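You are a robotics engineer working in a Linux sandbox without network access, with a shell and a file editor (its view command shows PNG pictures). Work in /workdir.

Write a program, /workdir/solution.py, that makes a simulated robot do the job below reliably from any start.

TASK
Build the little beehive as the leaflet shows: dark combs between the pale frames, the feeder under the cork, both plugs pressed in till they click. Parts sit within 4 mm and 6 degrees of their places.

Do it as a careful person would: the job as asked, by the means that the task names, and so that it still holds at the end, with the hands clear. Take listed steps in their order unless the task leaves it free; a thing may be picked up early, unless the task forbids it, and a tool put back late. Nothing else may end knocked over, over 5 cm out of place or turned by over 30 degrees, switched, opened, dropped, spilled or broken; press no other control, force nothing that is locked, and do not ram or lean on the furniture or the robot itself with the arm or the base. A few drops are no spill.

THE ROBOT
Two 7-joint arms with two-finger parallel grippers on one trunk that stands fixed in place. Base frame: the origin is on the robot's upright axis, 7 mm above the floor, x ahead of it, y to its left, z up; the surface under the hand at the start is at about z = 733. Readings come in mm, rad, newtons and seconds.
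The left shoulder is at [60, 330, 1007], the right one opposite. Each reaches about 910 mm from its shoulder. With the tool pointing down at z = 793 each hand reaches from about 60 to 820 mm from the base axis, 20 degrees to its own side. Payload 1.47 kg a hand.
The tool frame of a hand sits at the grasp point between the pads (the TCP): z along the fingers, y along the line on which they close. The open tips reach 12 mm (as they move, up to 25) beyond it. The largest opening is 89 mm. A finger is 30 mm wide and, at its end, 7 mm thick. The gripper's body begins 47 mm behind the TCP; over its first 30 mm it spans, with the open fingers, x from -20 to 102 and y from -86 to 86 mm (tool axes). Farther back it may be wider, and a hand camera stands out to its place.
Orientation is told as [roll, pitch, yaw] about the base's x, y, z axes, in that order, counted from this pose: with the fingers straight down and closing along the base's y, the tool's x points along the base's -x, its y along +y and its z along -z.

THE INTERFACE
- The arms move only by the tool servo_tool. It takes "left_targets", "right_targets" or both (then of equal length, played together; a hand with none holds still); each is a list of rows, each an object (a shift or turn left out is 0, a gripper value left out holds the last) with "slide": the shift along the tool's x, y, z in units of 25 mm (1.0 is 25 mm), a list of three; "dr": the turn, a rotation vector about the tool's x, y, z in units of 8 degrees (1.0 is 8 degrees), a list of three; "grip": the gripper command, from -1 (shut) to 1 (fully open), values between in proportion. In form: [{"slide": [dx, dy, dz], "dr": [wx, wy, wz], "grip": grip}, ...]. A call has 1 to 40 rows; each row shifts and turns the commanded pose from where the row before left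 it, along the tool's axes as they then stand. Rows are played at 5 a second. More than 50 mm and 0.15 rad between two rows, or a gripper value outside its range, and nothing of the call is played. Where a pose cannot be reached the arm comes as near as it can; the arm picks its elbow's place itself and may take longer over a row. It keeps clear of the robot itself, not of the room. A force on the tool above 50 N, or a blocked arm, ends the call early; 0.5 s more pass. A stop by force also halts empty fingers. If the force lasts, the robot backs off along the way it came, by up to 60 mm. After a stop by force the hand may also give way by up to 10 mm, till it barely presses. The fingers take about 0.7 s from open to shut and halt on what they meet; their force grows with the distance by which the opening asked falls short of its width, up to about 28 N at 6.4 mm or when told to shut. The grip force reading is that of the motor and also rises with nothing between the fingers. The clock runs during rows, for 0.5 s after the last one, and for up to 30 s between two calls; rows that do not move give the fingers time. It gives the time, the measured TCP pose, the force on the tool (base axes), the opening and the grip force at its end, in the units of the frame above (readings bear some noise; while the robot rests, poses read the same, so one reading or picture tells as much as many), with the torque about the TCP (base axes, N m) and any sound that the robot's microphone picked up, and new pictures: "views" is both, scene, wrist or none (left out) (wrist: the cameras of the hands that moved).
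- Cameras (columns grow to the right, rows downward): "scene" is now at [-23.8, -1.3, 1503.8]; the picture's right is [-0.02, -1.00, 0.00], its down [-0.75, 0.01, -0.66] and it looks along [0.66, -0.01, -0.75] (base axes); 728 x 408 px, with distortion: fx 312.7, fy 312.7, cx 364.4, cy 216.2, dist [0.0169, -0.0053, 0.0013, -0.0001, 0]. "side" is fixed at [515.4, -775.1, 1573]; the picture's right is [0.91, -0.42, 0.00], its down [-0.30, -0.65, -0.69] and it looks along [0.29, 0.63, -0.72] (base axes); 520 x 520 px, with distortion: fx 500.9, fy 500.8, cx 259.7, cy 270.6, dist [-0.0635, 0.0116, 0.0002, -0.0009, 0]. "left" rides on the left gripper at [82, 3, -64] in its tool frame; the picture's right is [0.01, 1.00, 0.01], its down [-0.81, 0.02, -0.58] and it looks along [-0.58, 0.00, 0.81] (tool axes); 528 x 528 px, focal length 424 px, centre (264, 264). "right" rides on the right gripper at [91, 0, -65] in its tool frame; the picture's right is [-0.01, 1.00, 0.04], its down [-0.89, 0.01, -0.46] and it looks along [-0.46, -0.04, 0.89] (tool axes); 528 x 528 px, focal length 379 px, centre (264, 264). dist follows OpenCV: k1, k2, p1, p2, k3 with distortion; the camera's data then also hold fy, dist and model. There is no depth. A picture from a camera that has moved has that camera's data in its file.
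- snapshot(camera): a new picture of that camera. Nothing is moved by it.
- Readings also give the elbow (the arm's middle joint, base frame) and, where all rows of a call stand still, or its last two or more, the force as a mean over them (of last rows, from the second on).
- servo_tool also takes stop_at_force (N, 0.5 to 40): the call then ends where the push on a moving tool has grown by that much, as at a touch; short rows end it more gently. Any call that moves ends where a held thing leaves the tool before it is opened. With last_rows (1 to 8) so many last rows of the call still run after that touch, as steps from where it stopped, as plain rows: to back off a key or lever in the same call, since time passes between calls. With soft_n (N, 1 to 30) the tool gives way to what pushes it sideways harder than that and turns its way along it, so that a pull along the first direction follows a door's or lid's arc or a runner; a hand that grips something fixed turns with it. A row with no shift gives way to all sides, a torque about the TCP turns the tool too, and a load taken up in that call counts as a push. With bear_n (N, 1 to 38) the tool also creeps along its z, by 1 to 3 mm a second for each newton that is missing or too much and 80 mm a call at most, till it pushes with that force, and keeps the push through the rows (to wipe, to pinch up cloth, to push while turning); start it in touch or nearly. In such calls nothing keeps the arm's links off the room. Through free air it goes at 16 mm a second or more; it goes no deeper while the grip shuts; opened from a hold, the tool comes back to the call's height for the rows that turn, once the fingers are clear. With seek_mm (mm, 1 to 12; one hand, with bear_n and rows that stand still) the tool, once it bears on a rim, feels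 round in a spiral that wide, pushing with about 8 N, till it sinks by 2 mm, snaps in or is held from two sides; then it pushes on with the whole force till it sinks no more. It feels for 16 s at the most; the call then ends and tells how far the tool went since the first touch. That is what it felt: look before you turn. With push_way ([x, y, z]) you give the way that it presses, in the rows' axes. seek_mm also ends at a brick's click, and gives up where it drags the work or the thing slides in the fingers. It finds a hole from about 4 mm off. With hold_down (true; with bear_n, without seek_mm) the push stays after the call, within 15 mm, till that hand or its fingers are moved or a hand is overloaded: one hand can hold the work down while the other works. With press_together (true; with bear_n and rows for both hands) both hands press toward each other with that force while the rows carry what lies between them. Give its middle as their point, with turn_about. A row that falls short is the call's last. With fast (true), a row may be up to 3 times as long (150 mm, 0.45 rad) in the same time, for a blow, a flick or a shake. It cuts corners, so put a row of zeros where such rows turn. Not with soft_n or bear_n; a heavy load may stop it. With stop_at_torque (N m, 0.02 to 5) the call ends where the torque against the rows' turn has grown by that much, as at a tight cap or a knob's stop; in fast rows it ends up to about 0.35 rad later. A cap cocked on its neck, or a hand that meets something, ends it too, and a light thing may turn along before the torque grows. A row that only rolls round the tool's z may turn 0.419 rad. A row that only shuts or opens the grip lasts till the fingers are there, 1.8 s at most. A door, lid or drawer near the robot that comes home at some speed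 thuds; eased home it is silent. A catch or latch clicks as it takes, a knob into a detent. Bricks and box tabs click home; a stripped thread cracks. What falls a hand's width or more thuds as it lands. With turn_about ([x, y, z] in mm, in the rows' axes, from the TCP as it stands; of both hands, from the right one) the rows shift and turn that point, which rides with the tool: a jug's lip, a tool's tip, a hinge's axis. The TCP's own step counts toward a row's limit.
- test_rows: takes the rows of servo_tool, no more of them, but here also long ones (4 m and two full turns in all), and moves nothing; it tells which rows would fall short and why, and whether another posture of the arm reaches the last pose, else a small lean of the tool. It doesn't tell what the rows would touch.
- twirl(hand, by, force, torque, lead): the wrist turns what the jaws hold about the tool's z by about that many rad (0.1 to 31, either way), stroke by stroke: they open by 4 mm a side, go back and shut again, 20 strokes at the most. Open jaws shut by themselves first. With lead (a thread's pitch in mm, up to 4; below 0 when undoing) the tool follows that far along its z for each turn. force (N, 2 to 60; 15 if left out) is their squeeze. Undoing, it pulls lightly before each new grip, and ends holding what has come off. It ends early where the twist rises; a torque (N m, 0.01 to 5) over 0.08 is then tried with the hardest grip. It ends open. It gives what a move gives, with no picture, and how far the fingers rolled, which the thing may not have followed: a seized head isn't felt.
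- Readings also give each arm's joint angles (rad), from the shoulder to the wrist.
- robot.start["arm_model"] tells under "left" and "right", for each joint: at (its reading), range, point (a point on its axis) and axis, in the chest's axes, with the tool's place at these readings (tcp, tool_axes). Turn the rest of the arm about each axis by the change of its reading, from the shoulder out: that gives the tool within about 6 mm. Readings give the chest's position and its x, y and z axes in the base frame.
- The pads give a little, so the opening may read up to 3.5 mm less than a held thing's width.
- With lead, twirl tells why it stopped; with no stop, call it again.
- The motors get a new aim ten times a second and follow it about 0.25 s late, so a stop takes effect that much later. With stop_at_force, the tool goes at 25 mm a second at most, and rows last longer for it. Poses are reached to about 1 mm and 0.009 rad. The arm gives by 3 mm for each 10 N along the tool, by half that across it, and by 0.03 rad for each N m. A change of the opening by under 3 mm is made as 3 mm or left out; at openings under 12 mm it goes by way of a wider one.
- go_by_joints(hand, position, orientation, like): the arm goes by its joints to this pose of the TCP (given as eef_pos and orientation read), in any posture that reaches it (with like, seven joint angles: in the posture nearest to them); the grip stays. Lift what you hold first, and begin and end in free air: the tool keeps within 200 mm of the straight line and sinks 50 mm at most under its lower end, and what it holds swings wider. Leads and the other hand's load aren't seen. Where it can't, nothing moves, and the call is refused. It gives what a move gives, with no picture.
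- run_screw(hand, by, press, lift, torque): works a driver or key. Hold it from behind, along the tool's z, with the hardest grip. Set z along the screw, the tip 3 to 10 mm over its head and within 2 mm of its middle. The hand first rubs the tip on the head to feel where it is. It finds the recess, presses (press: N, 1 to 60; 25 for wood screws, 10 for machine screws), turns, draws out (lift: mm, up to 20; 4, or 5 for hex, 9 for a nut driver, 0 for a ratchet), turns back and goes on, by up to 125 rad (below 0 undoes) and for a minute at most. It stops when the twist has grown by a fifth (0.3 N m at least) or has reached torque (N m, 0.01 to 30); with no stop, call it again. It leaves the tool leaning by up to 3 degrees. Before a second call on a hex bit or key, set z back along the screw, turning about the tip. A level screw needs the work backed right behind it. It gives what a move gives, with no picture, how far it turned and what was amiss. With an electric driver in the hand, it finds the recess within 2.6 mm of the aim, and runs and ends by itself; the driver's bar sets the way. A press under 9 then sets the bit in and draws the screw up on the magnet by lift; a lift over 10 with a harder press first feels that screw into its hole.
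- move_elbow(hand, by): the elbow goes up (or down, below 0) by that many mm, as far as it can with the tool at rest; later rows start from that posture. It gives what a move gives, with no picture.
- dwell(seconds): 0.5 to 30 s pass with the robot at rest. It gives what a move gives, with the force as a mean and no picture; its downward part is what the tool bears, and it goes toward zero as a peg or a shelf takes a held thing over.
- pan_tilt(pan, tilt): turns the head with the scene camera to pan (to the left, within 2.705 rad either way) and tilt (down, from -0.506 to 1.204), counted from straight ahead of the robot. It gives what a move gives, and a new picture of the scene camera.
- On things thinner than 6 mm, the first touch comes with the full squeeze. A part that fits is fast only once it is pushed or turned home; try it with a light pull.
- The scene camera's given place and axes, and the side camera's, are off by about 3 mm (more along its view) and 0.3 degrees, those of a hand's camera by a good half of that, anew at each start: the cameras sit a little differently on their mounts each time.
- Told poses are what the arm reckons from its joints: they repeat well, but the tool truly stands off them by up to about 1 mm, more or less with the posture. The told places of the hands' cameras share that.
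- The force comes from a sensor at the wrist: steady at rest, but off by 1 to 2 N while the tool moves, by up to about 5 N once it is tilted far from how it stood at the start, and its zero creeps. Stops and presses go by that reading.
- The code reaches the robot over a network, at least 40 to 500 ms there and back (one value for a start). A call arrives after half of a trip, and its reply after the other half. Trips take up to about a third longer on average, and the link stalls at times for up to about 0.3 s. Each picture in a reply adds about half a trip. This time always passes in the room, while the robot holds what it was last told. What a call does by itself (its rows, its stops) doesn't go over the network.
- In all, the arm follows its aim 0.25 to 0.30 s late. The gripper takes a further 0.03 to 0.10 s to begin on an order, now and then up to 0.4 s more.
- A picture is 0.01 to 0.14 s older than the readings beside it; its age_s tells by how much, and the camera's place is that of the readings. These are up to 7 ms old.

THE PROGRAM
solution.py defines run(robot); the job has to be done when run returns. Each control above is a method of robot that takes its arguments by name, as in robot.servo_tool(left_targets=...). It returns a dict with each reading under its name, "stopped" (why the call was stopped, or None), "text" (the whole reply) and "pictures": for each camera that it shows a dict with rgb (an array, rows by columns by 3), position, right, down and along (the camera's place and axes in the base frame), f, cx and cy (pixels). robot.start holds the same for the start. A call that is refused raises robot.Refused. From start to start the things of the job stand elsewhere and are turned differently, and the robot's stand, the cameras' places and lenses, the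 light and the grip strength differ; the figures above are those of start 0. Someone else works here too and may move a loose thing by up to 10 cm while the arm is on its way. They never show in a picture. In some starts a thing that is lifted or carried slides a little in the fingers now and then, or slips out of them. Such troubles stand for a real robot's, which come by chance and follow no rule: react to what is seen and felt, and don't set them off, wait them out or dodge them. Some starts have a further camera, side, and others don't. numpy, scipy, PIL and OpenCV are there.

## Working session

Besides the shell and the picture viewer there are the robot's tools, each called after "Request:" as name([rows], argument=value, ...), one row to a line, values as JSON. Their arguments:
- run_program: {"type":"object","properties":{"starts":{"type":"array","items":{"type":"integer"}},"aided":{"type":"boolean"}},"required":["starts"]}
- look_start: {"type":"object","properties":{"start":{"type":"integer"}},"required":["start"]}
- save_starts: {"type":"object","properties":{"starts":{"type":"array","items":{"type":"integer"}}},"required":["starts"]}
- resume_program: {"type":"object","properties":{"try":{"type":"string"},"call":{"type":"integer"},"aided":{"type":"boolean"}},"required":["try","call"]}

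Start 0 reads:
time: 0.0
left_eef_pos: [445.5, 125.6, 978.6]
left_orientation: [0.0, 0.002, 0.002]
left_ft_force: [0.0, 0.0, 0.0]
left_torque: [0.0, 0.0, 0.0]
left_finger_gap: 88.9
left_grasp_force: 0.2
left_joint angles: [0.756, -0.12, -0.258, 2.135, -0.033, 1.124, -2.625]
left_elbow: [80.0, 329.2, 1304.0]
right_eef_pos: [399.4, -234.0, 1043.3]
right_orientation: [0.0, -0.002, 0.0]
right_ft_force: [0.0, 0.0, 0.0]
right_torque: [0.0, 0.0, 0.0]
right_finger_gap: 88.9
right_grasp_force: 0.0
right_joint angles: [1.117, -0.572, -0.653, 2.224, -0.34, 1.4, -2.536]
right_elbow: [33.9, -455.0, 1276.0]
chest position: [0.1, -0.1, 1006.9]
chest axes: [[1.0, -0.0002, 0.0], [0.0002, 1.0, 0.0], [0.0, 0.0, 1.0]]
head pan, tilt: [-0.017, 0.85]
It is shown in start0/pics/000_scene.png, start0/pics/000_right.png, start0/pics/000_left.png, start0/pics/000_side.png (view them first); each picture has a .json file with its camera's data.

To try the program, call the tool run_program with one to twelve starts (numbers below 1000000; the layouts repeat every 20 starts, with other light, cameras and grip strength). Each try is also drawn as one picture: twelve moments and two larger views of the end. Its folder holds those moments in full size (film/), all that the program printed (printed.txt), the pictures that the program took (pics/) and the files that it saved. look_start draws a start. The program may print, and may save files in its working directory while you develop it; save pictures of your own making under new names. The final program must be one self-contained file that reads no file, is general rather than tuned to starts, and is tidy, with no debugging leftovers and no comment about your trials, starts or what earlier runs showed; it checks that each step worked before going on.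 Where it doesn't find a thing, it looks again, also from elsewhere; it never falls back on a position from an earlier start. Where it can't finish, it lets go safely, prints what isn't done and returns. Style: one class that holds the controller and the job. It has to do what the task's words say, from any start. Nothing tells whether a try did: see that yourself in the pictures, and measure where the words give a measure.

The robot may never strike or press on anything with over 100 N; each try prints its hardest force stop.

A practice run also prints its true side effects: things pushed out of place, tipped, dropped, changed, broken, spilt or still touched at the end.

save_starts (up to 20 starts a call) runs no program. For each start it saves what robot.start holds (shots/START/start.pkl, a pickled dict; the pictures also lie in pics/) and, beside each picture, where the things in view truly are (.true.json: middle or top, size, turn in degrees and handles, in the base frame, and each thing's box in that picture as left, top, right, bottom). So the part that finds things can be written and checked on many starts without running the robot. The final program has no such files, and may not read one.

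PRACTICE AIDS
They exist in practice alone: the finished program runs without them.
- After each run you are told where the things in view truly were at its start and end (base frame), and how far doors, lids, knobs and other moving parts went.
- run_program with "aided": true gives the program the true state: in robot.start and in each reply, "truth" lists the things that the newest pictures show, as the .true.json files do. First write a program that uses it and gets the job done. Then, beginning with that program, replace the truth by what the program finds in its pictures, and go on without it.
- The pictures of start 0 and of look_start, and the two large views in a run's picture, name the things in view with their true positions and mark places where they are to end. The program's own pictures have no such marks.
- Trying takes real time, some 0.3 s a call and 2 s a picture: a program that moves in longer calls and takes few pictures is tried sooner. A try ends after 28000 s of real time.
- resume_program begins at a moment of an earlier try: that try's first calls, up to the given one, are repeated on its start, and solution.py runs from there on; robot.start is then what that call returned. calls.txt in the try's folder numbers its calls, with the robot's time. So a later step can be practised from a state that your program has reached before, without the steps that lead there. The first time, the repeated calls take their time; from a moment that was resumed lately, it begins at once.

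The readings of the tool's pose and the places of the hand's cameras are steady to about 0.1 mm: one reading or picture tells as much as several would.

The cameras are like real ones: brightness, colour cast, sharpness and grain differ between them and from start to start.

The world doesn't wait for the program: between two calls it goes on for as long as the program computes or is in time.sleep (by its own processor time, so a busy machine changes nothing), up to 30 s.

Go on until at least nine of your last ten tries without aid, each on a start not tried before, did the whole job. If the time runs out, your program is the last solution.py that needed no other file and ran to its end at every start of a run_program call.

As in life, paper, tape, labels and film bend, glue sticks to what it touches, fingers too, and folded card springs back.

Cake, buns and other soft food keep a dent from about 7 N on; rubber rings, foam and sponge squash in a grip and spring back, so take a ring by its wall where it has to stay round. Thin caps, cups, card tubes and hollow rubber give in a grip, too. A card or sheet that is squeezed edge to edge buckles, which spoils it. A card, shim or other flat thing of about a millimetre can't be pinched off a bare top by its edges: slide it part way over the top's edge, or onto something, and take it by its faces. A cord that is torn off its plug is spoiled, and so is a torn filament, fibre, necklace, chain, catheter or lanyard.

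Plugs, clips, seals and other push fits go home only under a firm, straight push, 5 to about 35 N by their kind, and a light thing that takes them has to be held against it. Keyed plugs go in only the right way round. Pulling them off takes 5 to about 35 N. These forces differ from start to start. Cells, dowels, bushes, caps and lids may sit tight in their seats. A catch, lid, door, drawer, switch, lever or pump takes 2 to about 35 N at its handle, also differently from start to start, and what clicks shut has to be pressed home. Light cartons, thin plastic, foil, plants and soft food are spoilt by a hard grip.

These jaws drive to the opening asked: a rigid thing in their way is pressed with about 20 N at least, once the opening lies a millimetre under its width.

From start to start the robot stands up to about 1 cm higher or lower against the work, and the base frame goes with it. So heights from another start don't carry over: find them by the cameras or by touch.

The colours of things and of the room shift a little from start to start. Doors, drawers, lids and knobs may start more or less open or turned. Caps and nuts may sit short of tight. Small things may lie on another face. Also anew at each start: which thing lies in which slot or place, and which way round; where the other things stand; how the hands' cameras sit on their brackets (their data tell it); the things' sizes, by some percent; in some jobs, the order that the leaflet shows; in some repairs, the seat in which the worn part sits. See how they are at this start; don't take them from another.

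```bash
cd /workdir; ls -laR . | head -50; cat start0/pics/*.json; nproc; free -g; python3 -c "import cv2, scipy, numpy; print(cv2.__version__, scipy.__version__, numpy.__version__)"; python3 --version
```

```text
.:
total 16
drwxr-xr-x  4 agent agent 4096 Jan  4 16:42 .
drwxr-xr-x 22 root  root  4096 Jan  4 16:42 ..
drwxr-xr-x  2 agent agent 4096 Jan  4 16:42 pics
drwxr-xr-x  3 agent agent 4096 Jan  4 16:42 start0

./pics:
total 8
drwxr-xr-x 2 agent agent 4096 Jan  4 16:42 .
drwxr-xr-x 4 agent agent 4096 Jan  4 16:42 ..

./start0:
total 12
drwxr-xr-x 3 agent agent 4096 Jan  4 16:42 .
drwxr-xr-x 4 agent agent 4096 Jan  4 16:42 ..
drwxr-xr-x 2 agent agent 4096 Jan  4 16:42 pics

./start0/pics:
total 1576
drwxr-xr-x 2 agent agent   4096 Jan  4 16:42 .
drwxr-xr-x 3 agent agent   4096 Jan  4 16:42 ..
-rw-r--r-- 1 agent agent    197 Jan  1  1970 000_left.json
-rw-r--r-- 1 agent agent 403811 Jan  1  1970 000_left.png
-rw-r--r-- 1 agent agent    196 Jan  1  1970 000_right.json
-rw-r--r-- 1 agent agent 384750 Jan  1  1970 000_right.png
-rw-r--r-- 1 agent agent    275 Jan  1  1970 000_scene.json
-rw-r--r-- 1 agent agent 397070 Jan  1  1970 000_scene.png
-rw-r--r-- 1 agent agent    273 Jan  1  1970 000_side.json
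-rw-r--r-- 1 agent agent 400955 Jan  1  1970 000_side.png
{"position": [364.3, 128.1, 1043.8], "right": [-0.011, 0.9999, -0.0119], "down": [0.8128, 0.0159, 0.5824], "along": [0.5824, -0.0033, -0.8129], "f": 423.5, "cx": 264.0, "cy": 264.0, "age_s": 0.076}{"position": [307.2, -233.4, 1108.4], "right": [0.0098, 0.999, -0.0429], "down": [0.8864, 0.0113, 0.4629], "along": [0.463, -0.0426, -0.8854], "f": 379.4, "cx": 264.0, "cy": 264.0, "age_s": 0.071}{"position": [-23.8, -1.3, 1503.8], "right": [-0.0169, -0.9999, 0.0], "down": [-0.7515, 0.0127, -0.6596], "along": [0.6595, -0.0111, -0.7516], "f": 312.7, "cx": 364.4, "cy": 216.2, "fy": 312.7, "dist": [0.0169, -0.0053, 0.0013, -0.0001, 0], "model": "radial", "age_s": 0.078}{"position": [515.4, -775.1, 1573.0], "right": [0.9074, -0.4204, 0.0], "down": [-0.303, -0.654, -0.6932], "along": [0.2914, 0.629, -0.7207], "f": 500.9, "cx": 259.7, "cy": 270.6, "fy": 500.8, "dist": [-0.0635, 0.0116, 0.0002, -0.0009, 0], "model": "radial", "age_s": 0.073}2
               total        used        free      shared  buff/cache   available
Mem:               3           0           3           0           0           3
Swap:              0           0           0
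4.12.0 1.16.1 2.3.5
Python 3.13.15
```

View /workdir/start0/pics/000_scene.png

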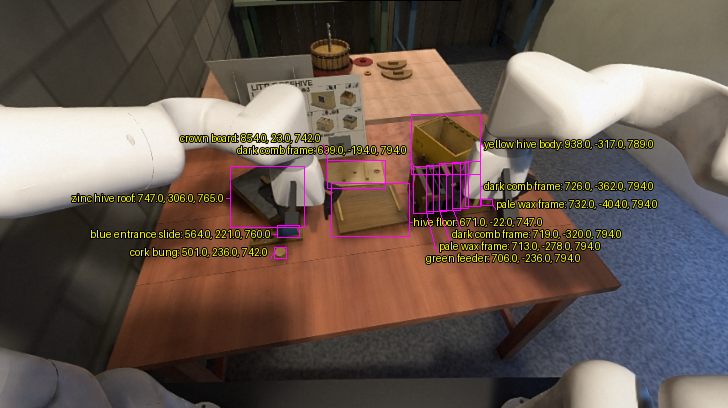

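View /workdir/start0/pics/000_right.png

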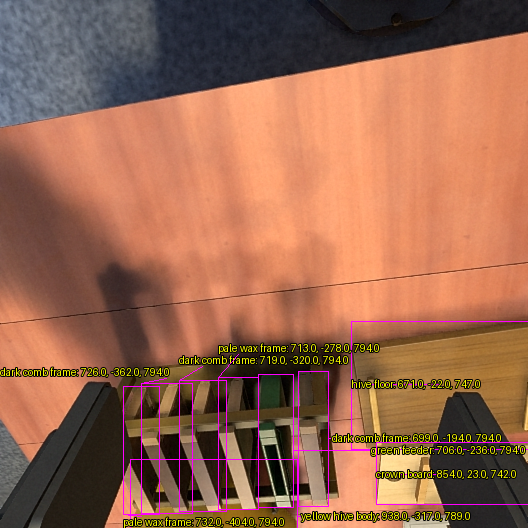

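View /workdir/start0/pics/000_left.png

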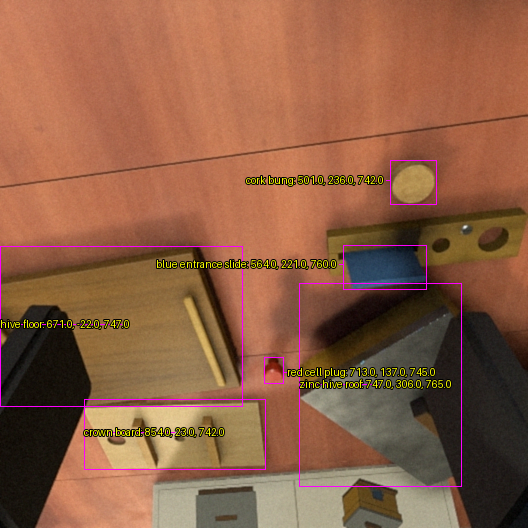

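View /workdir/start0/pics/000_side.png

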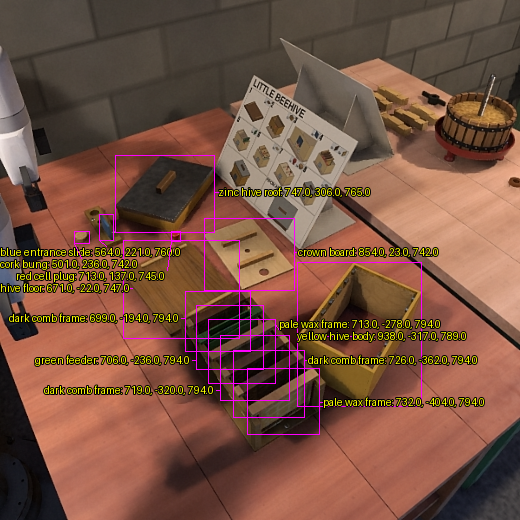

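Request:
save_starts(starts=[0,1,2,3,4,5,6,7,8,9,10,11,12,13,14,15,16,17,18,19])

```text
shots/0: start.pkl, pics/000_scene.true.json, pics/000_right.true.json, pics/000_left.true.json, pics/000_side.true.json
shots/1: start.pkl, pics/000_scene.true.json, pics/000_right.true.json, pics/000_left.true.json, pics/000_side.true.json
shots/2: start.pkl, pics/000_scene.true.json, pics/000_right.true.json, pics/000_left.true.json, pics/000_side.true.json
shots/3: start.pkl, pics/000_scene.true.json, pics/000_right.true.json, pics/000_left.true.json, pics/000_side.true.json
shots/4: start.pkl, pics/000_scene.true.json, pics/000_right.true.json, pics/000_left.true.json, pics/000_side.true.json
shots/5: start.pkl, pics/000_scene.true.json, pics/000_right.true.json, pics/000_left.true.json, pics/000_side.true.json
shots/6: start.pkl, pics/000_scene.true.json, pics/000_right.true.json, pics/000_left.true.json, pics/000_side.true.json
shots/7: start.pkl, pics/000_scene.true.json, pics/000_right.true.json, pics/000_left.true.json, pics/000_side.true.json
shots/8: start.pkl, pics/000_scene.true.json, pics/000_right.true.json, pics/000_left.true.json, pics/000_side.true.json
shots/9: start.pkl, pics/000_scene.true.json, pics/000_right.true.json, pics/000_left.true.json, pics/000_side.true.json
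shots/10: start.pkl, pics/000_scene.true.json, pics/000_right.true.json, pics/000_left.true.json, pics/000_side.true.json
shots/11: start.pkl, pics/000_scene.true.json, pics/000_right.true.json, pics/000_left.true.json, pics/000_side.true.json
shots/12: start.pkl, pics/000_scene.true.json, pics/000_right.true.json, pics/000_left.true.json, pics/000_side.true.json
shots/13: start.pkl, pics/000_scene.true.json, pics/000_right.true.json, pics/000_left.true.json, pics/000_side.true.json
shots/14: start.pkl, pics/000_scene.true.json, pics/000_right.true.json, pics/000_left.true.json, pics/000_side.true.json
shots/15: start.pkl, pics/000_scene.true.json, pics/000_right.true.json, pics/000_left.true.json, pics/000_side.true.json
shots/16: start.pkl, pics/000_scene.true.json, pics/000_right.true.json, pics/000_left.true.json, pics/000_side.true.json
shots/17: start.pkl, pics/000_scene.true.json, pics/000_right.true.json, pics/000_left.true.json, pics/000_side.true.json
shots/18: start.pkl, pics/000_scene.true.json, pics/000_right.true.json, pics/000_left.true.json, pics/000_side.true.json
shots/19: start.pkl, pics/000_scene.true.json, pics/000_right.true.json, pics/000_left.true.json, pics/000_side.true.json
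```

Request:
look_start(start=1)

```text
time: 0.0
left_eef_pos: [435.6, 156.4, 1068.4]
left_orientation: [0.0, 0.0, 0.0]
left_ft_force: [0.0, 0.0, 0.0]
left_torque: [0.0, 0.0, 0.0]
left_finger_gap: 88.9
left_grasp_force: 0.1
left_joint angles: [0.88, -0.243, -0.391, 1.983, -0.093, 1.384, -2.627]
left_elbow: [61.1, 360.9, 1302.8]
right_eef_pos: [355.0, -600.8, 1020.6]
right_orientation: [0.0, 0.0, 0.0]
right_ft_force: [0.0, 0.0, 0.0]
right_torque: [0.0, 0.0, 0.0]
right_finger_gap: 88.9
right_grasp_force: 0.1
right_joint angles: [-0.644, -0.262, -0.089, 2.157, -0.024, 1.246, 2.421]
right_elbow: [36.9, -318.9, 1303.9]
chest position: [-0.0, -0.0, 1006.9]
chest axes: [[1.0, 0.0001, 0.0], [-0.0001, 1.0, 0.0], [0.0, 0.0, 1.0]]
head pan, tilt: [-0.159, 0.897]
pictures: runs/002_start1/pics/000_scene.png, runs/002_start1/pics/000_right.png, runs/002_start1/pics/000_left.png, runs/002_start1/pics/000_side.png
```

```bash
cd /workdir; ls shots/0 shots/0/pics; cat shots/0/pics/000_side.true.json; echo; cat shots/0/pics/000_scene.true.json; python3 -c "
import pickle
d=pickle.load(open('shots/0/start.pkl','rb'))
for k,v in d.items():
    if k=='pictures':
        for c,p in v.items(): print(c,{a:(b if a!='rgb' else b.shape) for a,b in p.items()})
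    else: print(k,v)
"
```

```text
shots/0:
pics
start.pkl

shots/0/pics:
000_left.json
000_left.png
000_left.true.json
000_right.json
000_right.png
000_right.true.json
000_scene.json
000_scene.png
000_scene.true.json
000_side.json
000_side.png
000_side.true.json
{"time_s": 0.0, "things": [{"name": "hive floor", "centre": [671.0, -22.0, 747.0], "size": [220.0, 175.0, 28.0], "yaw": -78.0, "tilt": 0, "foot_top_z": [733.0, 761.0], "box": [123, 240, 239, 338]}, {"name": "yellow hive body", "centre": [938.0, -317.0, 789.0], "size": [220.0, 157.0, 111.0], "yaw": -149.0, "tilt": 0, "foot_top_z": [733.0, 844.0], "box": [297, 262, 421, 406]}, {"name": "pale wax frame", "centre": [732.0, -404.0, 794.0], "size": [18.0, 135.0, 92.0], "yaw": -81.0, "tilt": 0, "foot_top_z": [748.0, 840.0], "box": [247, 368, 319, 434]}, {"name": "dark comb frame", "centre": [699.0, -194.0, 794.0], "size": [18.0, 135.0, 92.0], "yaw": -81.0, "tilt": 0, "foot_top_z": [748.0, 840.0], "box": [185, 291, 250, 351]}, {"name": "dark comb frame", "centre": [726.0, -362.0, 794.0], "size": [18.0, 135.0, 92.0], "yaw": -81.0, "tilt": 0, "foot_top_z": [748.0, 840.0], "box": [233, 350, 304, 417]}, {"name": "dark comb frame", "centre": [719.0, -320.0, 794.0], "size": [18.0, 135.0, 92.0], "yaw": -81.0, "tilt": 0, "foot_top_z": [748.0, 840.0], "box": [220, 335, 289, 400]}, {"name": "pale wax frame", "centre": [713.0, -278.0, 794.0], "size": [18.0, 135.0, 92.0], "yaw": -81.0, "tilt": 0, "foot_top_z": [748.0, 840.0], "box": [208, 319, 275, 383]}, {"name": "green feeder", "centre": [706.0, -236.0, 794.0], "size": [24.0, 135.0, 92.0], "yaw": -81.0, "tilt": 0, "foot_top_z": [748.0, 840.0], "box": [196, 305, 263, 369]}, {"name": "crown board", "centre": [854.0, 23.0, 742.0], "size": [207.0, 135.0, 18.0], "yaw": -86.0, "tilt":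 0, "foot_top_z": [733.0, 752.0], "box": [204, 218, 294, 290]}, {"name": "blue entrance slide", "centre": [564.0, 221.0, 760.0], "size": [55.0, 6.0, 54.0], "yaw": -81.0, "tilt": 0, "foot_top_z": [733.0, 787.0], "box": [99, 214, 113, 240]}, {"name": "zinc hive roof", "centre": [747.0, 306.0, 765.0], "size": [238.0, 166.0, 63.0], "yaw": -135.0, "tilt": 0, "foot_top_z": [733.0, 796.0], "box": [115, 155, 214, 232]}, {"name": "cork bung", "centre": [501.0, 236.0, 742.0], "size": [31.0, 31.0, 18.0], "yaw": 133.0, "tilt": 0, "foot_top_z": [733.0, 751.0], "box": [74, 231, 89, 243]}, {"name": "red cell plug", "centre": [713.0, 137.0, 745.0], "size": [20.0, 20.0, 23.0], "yaw": -71.0, "tilt": 0, "foot_top_z": [733.0, 756.0], "box": [171, 231, 180, 241]}]}
{"time_s": 0.0, "things": [{"name": "hive floor", "centre": [671.0, -22.0, 747.0], "size": [220.0, 175.0, 28.0], "yaw": -78.0, "tilt": 0, "foot_top_z": [733.0, 761.0], "box": [331, 183, 409, 236]}, {"name": "yellow hive body", "centre": [938.0, -317.0, 789.0], "size": [220.0, 157.0, 111.0], "yaw": -149.0, "tilt": 0, "foot_top_z": [733.0, 844.0], "box": [411, 114, 480, 174]}, {"name": "pale wax frame", "centre": [732.0, -404.0, 794.0], "size": [18.0, 135.0, 92.0], "yaw": -81.0, "tilt": 0, "foot_top_z": [748.0, 840.0], "box": [481, 199, 492, 205]}, {"name": "dark comb frame", "centre": [699.0, -194.0, 794.0], "size": [18.0, 135.0, 92.0], "yaw": -81.0, "tilt": 0, "foot_top_z": [748.0, 840.0], "box": [413, 166, 433, 213]}, {"name": "dark comb frame", "centre": [726.0, -362.0, 794.0], "size": [18.0, 135.0, 92.0], "yaw": -81.0, "tilt": 0, "foot_top_z": [748.0, 840.0], "box": [465, 161, 480, 206]}, {"name": "dark comb frame", "centre": [719.0, -320.0, 794.0], "size": [18.0, 135.0, 92.0], "yaw": -81.0, "tilt": 0, "foot_top_z": [748.0, 840.0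], "box": [452, 162, 468, 208]}, {"name": "pale wax frame", "centre": [713.0, -278.0, 794.0], "size": [18.0, 135.0, 92.0], "yaw": -81.0, "tilt": 0, "foot_top_z": [748.0, 840.0], "box": [439, 163, 460, 210]}, {"name": "green feeder", "centre": [706.0, -236.0, 794.0], "size": [24.0, 135.0, 92.0], "yaw": -81.0, "tilt": 0, "foot_top_z": [748.0, 840.0], "box": [426, 165, 446, 211]}, {"name": "crown board", "centre": [854.0, 23.0, 742.0], "size": [207.0, 135.0, 18.0], "yaw": -86.0, "tilt": 0, "foot_top_z": [733.0, 752.0], "box": [327, 160, 385, 188]}, {"name": "blue entrance slide", "centre": [564.0, 221.0, 760.0], "size": [55.0, 6.0, 54.0], "yaw": -81.0, "tilt": 0, "foot_top_z": [733.0, 787.0], "box": [277, 225, 299, 237]}, {"name": "zinc hive roof", "centre": [747.0, 306.0, 765.0], "size": [238.0, 166.0, 63.0], "yaw": -135.0, "tilt": 0, "foot_top_z": [733.0, 796.0], "box": [230, 166, 304, 227]}, {"name": "cork bung", "centre": [501.0, 236.0, 742.0], "size": [31.0, 31.0, 18.0], "yaw": 133.0, "tilt": 0, "foot_top_z": [733.0, 751.0], "box": [274, 247, 286, 258]}, {"name": "red cell plug", "centre": [713.0, 137.0, 745.0], "size": [20.0, 20.0, 23.0], "yaw": -71.0, "tilt": 0, "foot_top_z": [733.0, 756.0]}]}stopped None
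text time: 0.0
left_eef_pos: [445.5, 125.6, 978.6]
left_orientation: [0.0, 0.002, 0.002]
left_ft_force: [0.0, 0.0, 0.0]
left_torque: [0.0, 0.0, 0.0]
left_finger_gap: 88.9
left_grasp_force: 0.2
left_joint angles: [0.756, -0.12, -0.258, 2.135, -0.033, 1.124, -2.625]
left_elbow: [80.0, 329.2, 1304.0]
right_eef_pos: [399.4, -234.0, 1043.3]
right_orientation: [0.0, -0.002, 0.0]
right_ft_force: [0.0, 0.0, 0.0]
right_torque: [0.0, 0.0, 0.0]
right_finger_gap: 88.9
right_grasp_force: 0.0
right_joint angles: [1.117, -0.572, -0.653, 2.224, -0.34, 1.4, -2.536]
right_elbow: [33.9, -455.0, 1276.0]
chest position: [0.1, -0.1, 1006.9]
chest axes: [[1.0, -0.0002, 0.0], [0.0002, 1.0, 0.0], [0.0, 0.0, 1.0]]
head pan, tilt: [-0.017, 0.85]
time 0.0
left_eef_pos [445.5, 125.6, 978.6]
left_orientation [0.0, 0.002, 0.002]
left_ft_force [0.0, 0.0, 0.0]
left_torque [0.0, 0.0, 0.0]
left_finger_gap 88.9
left_grasp_force 0.2
left_joint angles [0.756, -0.12, -0.258, 2.135, -0.033, 1.124, -2.625]
left_elbow [80.0, 329.2, 1304.0]
right_eef_pos [399.4, -234.0, 1043.3]
right_orientation [0.0, -0.002, 0.0]
right_ft_force [0.0, 0.0, 0.0]
right_torque [0.0, 0.0, 0.0]
right_finger_gap 88.9
right_grasp_force 0.0
right_joint angles [1.117, -0.572, -0.653, 2.224, -0.34, 1.4, -2.536]
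right_elbow [33.9, -455.0, 1276.0]
chest position [0.1, -0.1, 1006.9]
chest axes [[1.0, -0.0002, 0.0], [0.0002, 1.0, 0.0], [0.0, 0.0, 1.0]]
head pan, tilt [-0.017, 0.85]
scene {'position': array([-2.3800e+01, -1.3000e+00,  1.5038e+03]), 'right': array([-0.0169, -0.9999,  0.    ]), 'down': array([-0.7515,  0.0127, -0.6596]), 'along': array([ 0.6595, -0.0111, -0.7516]), 'f': 312.7, 'cx': 364.4, 'cy': 216.2, 'fy': 312.7, 'dist': array([ 0.0169, -0.0053,  0.0013, -0.0001,  0.    ]), 'model': 'radial', 'age_s': 0.078, 'rgb': (408, 728, 3)}
right {'position': array([ 307.2, -233.4, 1108.4]), 'right': array([ 0.0098,  0.999 , -0.0429]), 'down': array([0.8864, 0.0113, 0.4629]), 'along': array([ 0.463 , -0.0426, -0.8854]), 'f': 379.4, 'cx': 264.0, 'cy': 264.0, 'age_s': 0.071, 'rgb': (528, 528, 3)}
left {'position': array([ 364.3,  128.1, 1043.8]), 'right': array([-0.011 ,  0.9999, -0.0119]), 'down': array([0.8128, 0.0159, 0.5824]), 'along': array([ 0.5824, -0.0033, -0.8129]), 'f': 423.5, 'cx': 264.0, 'cy': 264.0, 'age_s': 0.076, 'rgb': (528, 528, 3)}
side {'position': array([ 515.4, -775.1, 1573. ]), 'right': array([ 0.9074, -0.4204,  0.    ]), 'down': array([-0.303 , -0.654 , -0.6932]), 'along': array([ 0.2914,  0.629 , -0.7207]), 'f': 500.9, 'cx': 259.7, 'cy': 270.6, 'fy': 500.8, 'dist': array([-0.0635,  0.0116,  0.0002, -0.0009,  0.    ]), 'model': 'radial', 'age_s': 0.073, 'rgb': (520, 520, 3)}
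arm_model {'left': {'at': [0.7559, -0.12008, -0.25779, 2.13489, -0.03264, 1.12347, -2.62585], 'range': [[-3.05433, 3.05433], [-2.02458, 2.05949], [-3.05433, 3.05433], [-0.05236, 3.15905], [-3.05433, 3.05433], [-1.65806, 3.10669], [-3.05433, 3.05433]], 'point': [[60.0, 330.0, 0.0], [60.0, 330.0, 0.0], [34.5, 354.1, 290.9], [80.3, 329.2, 297.0], [379.6, 163.1, 218.5], [379.6, 163.1, 218.5], [445.7, 125.7, 121.5]], 'axis': [[0.0, 0.0, -1.0], [0.6859, 0.7277, 0.0], [0.0872, -0.0822, -0.9928], [0.4791, 0.8773, -0.0305], [-0.7847, 0.4436, 0.4329], [0.4917, 0.8708, -0.0011], [0.001, 0.0007, 1.0]], 'slides': [False, False, False, False, False, False, False], 'tcp': [445.5, 125.6, -28.3], 'tool_axes': [[-1.0, -0.0018, 0.001], [-0.0018, 1.0, -0.0007], [-0.001, -0.0007, -1.0]]}, 'right': {'at': [1.11614, -0.57282, -0.65206, 2.22407, -0.34086, 1.40028, -2.53544], 'range': [[-3.05433, 3.05433], [-2.02458, 2.05949], [-3.05433, 3.05433], [-0.05236, 3.15905], [-3.05433, 3.05433], [-1.65806, 3.10669], [-3.05433, 3.05433]], 'point': [[60.0, -330.0, 0.0], [60.0, -330.0, 0.0], [-9.7, -472.7, 246.2], [34.3, -455.2, 268.8], [336.7, -277.3, 283.1], [336.7, -277.3, 283.1], [399.3, -234.0, 186.2]], 'axis': [[0.0, 0.0, 1.0], [-0.8984, 0.4391, 0.0], [-0.238, -0.487, 0.8403], [-0.4902, 0.8072, 0.3289], [0.8105, 0.561, -0.1687], [-0.5692, 0.8222, -0.0007], [0.0013, 0.0, -1.0]], 'slides': [False, False, False, False, False, False, False], 'tcp': [399.5, -234.0, 36.4], 'tool_axes': [[-1.0, 0.0005, -0.0013], [0.0005, 1.0, 0.0], [0.0013, 0.0, -1.0]]}}
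```

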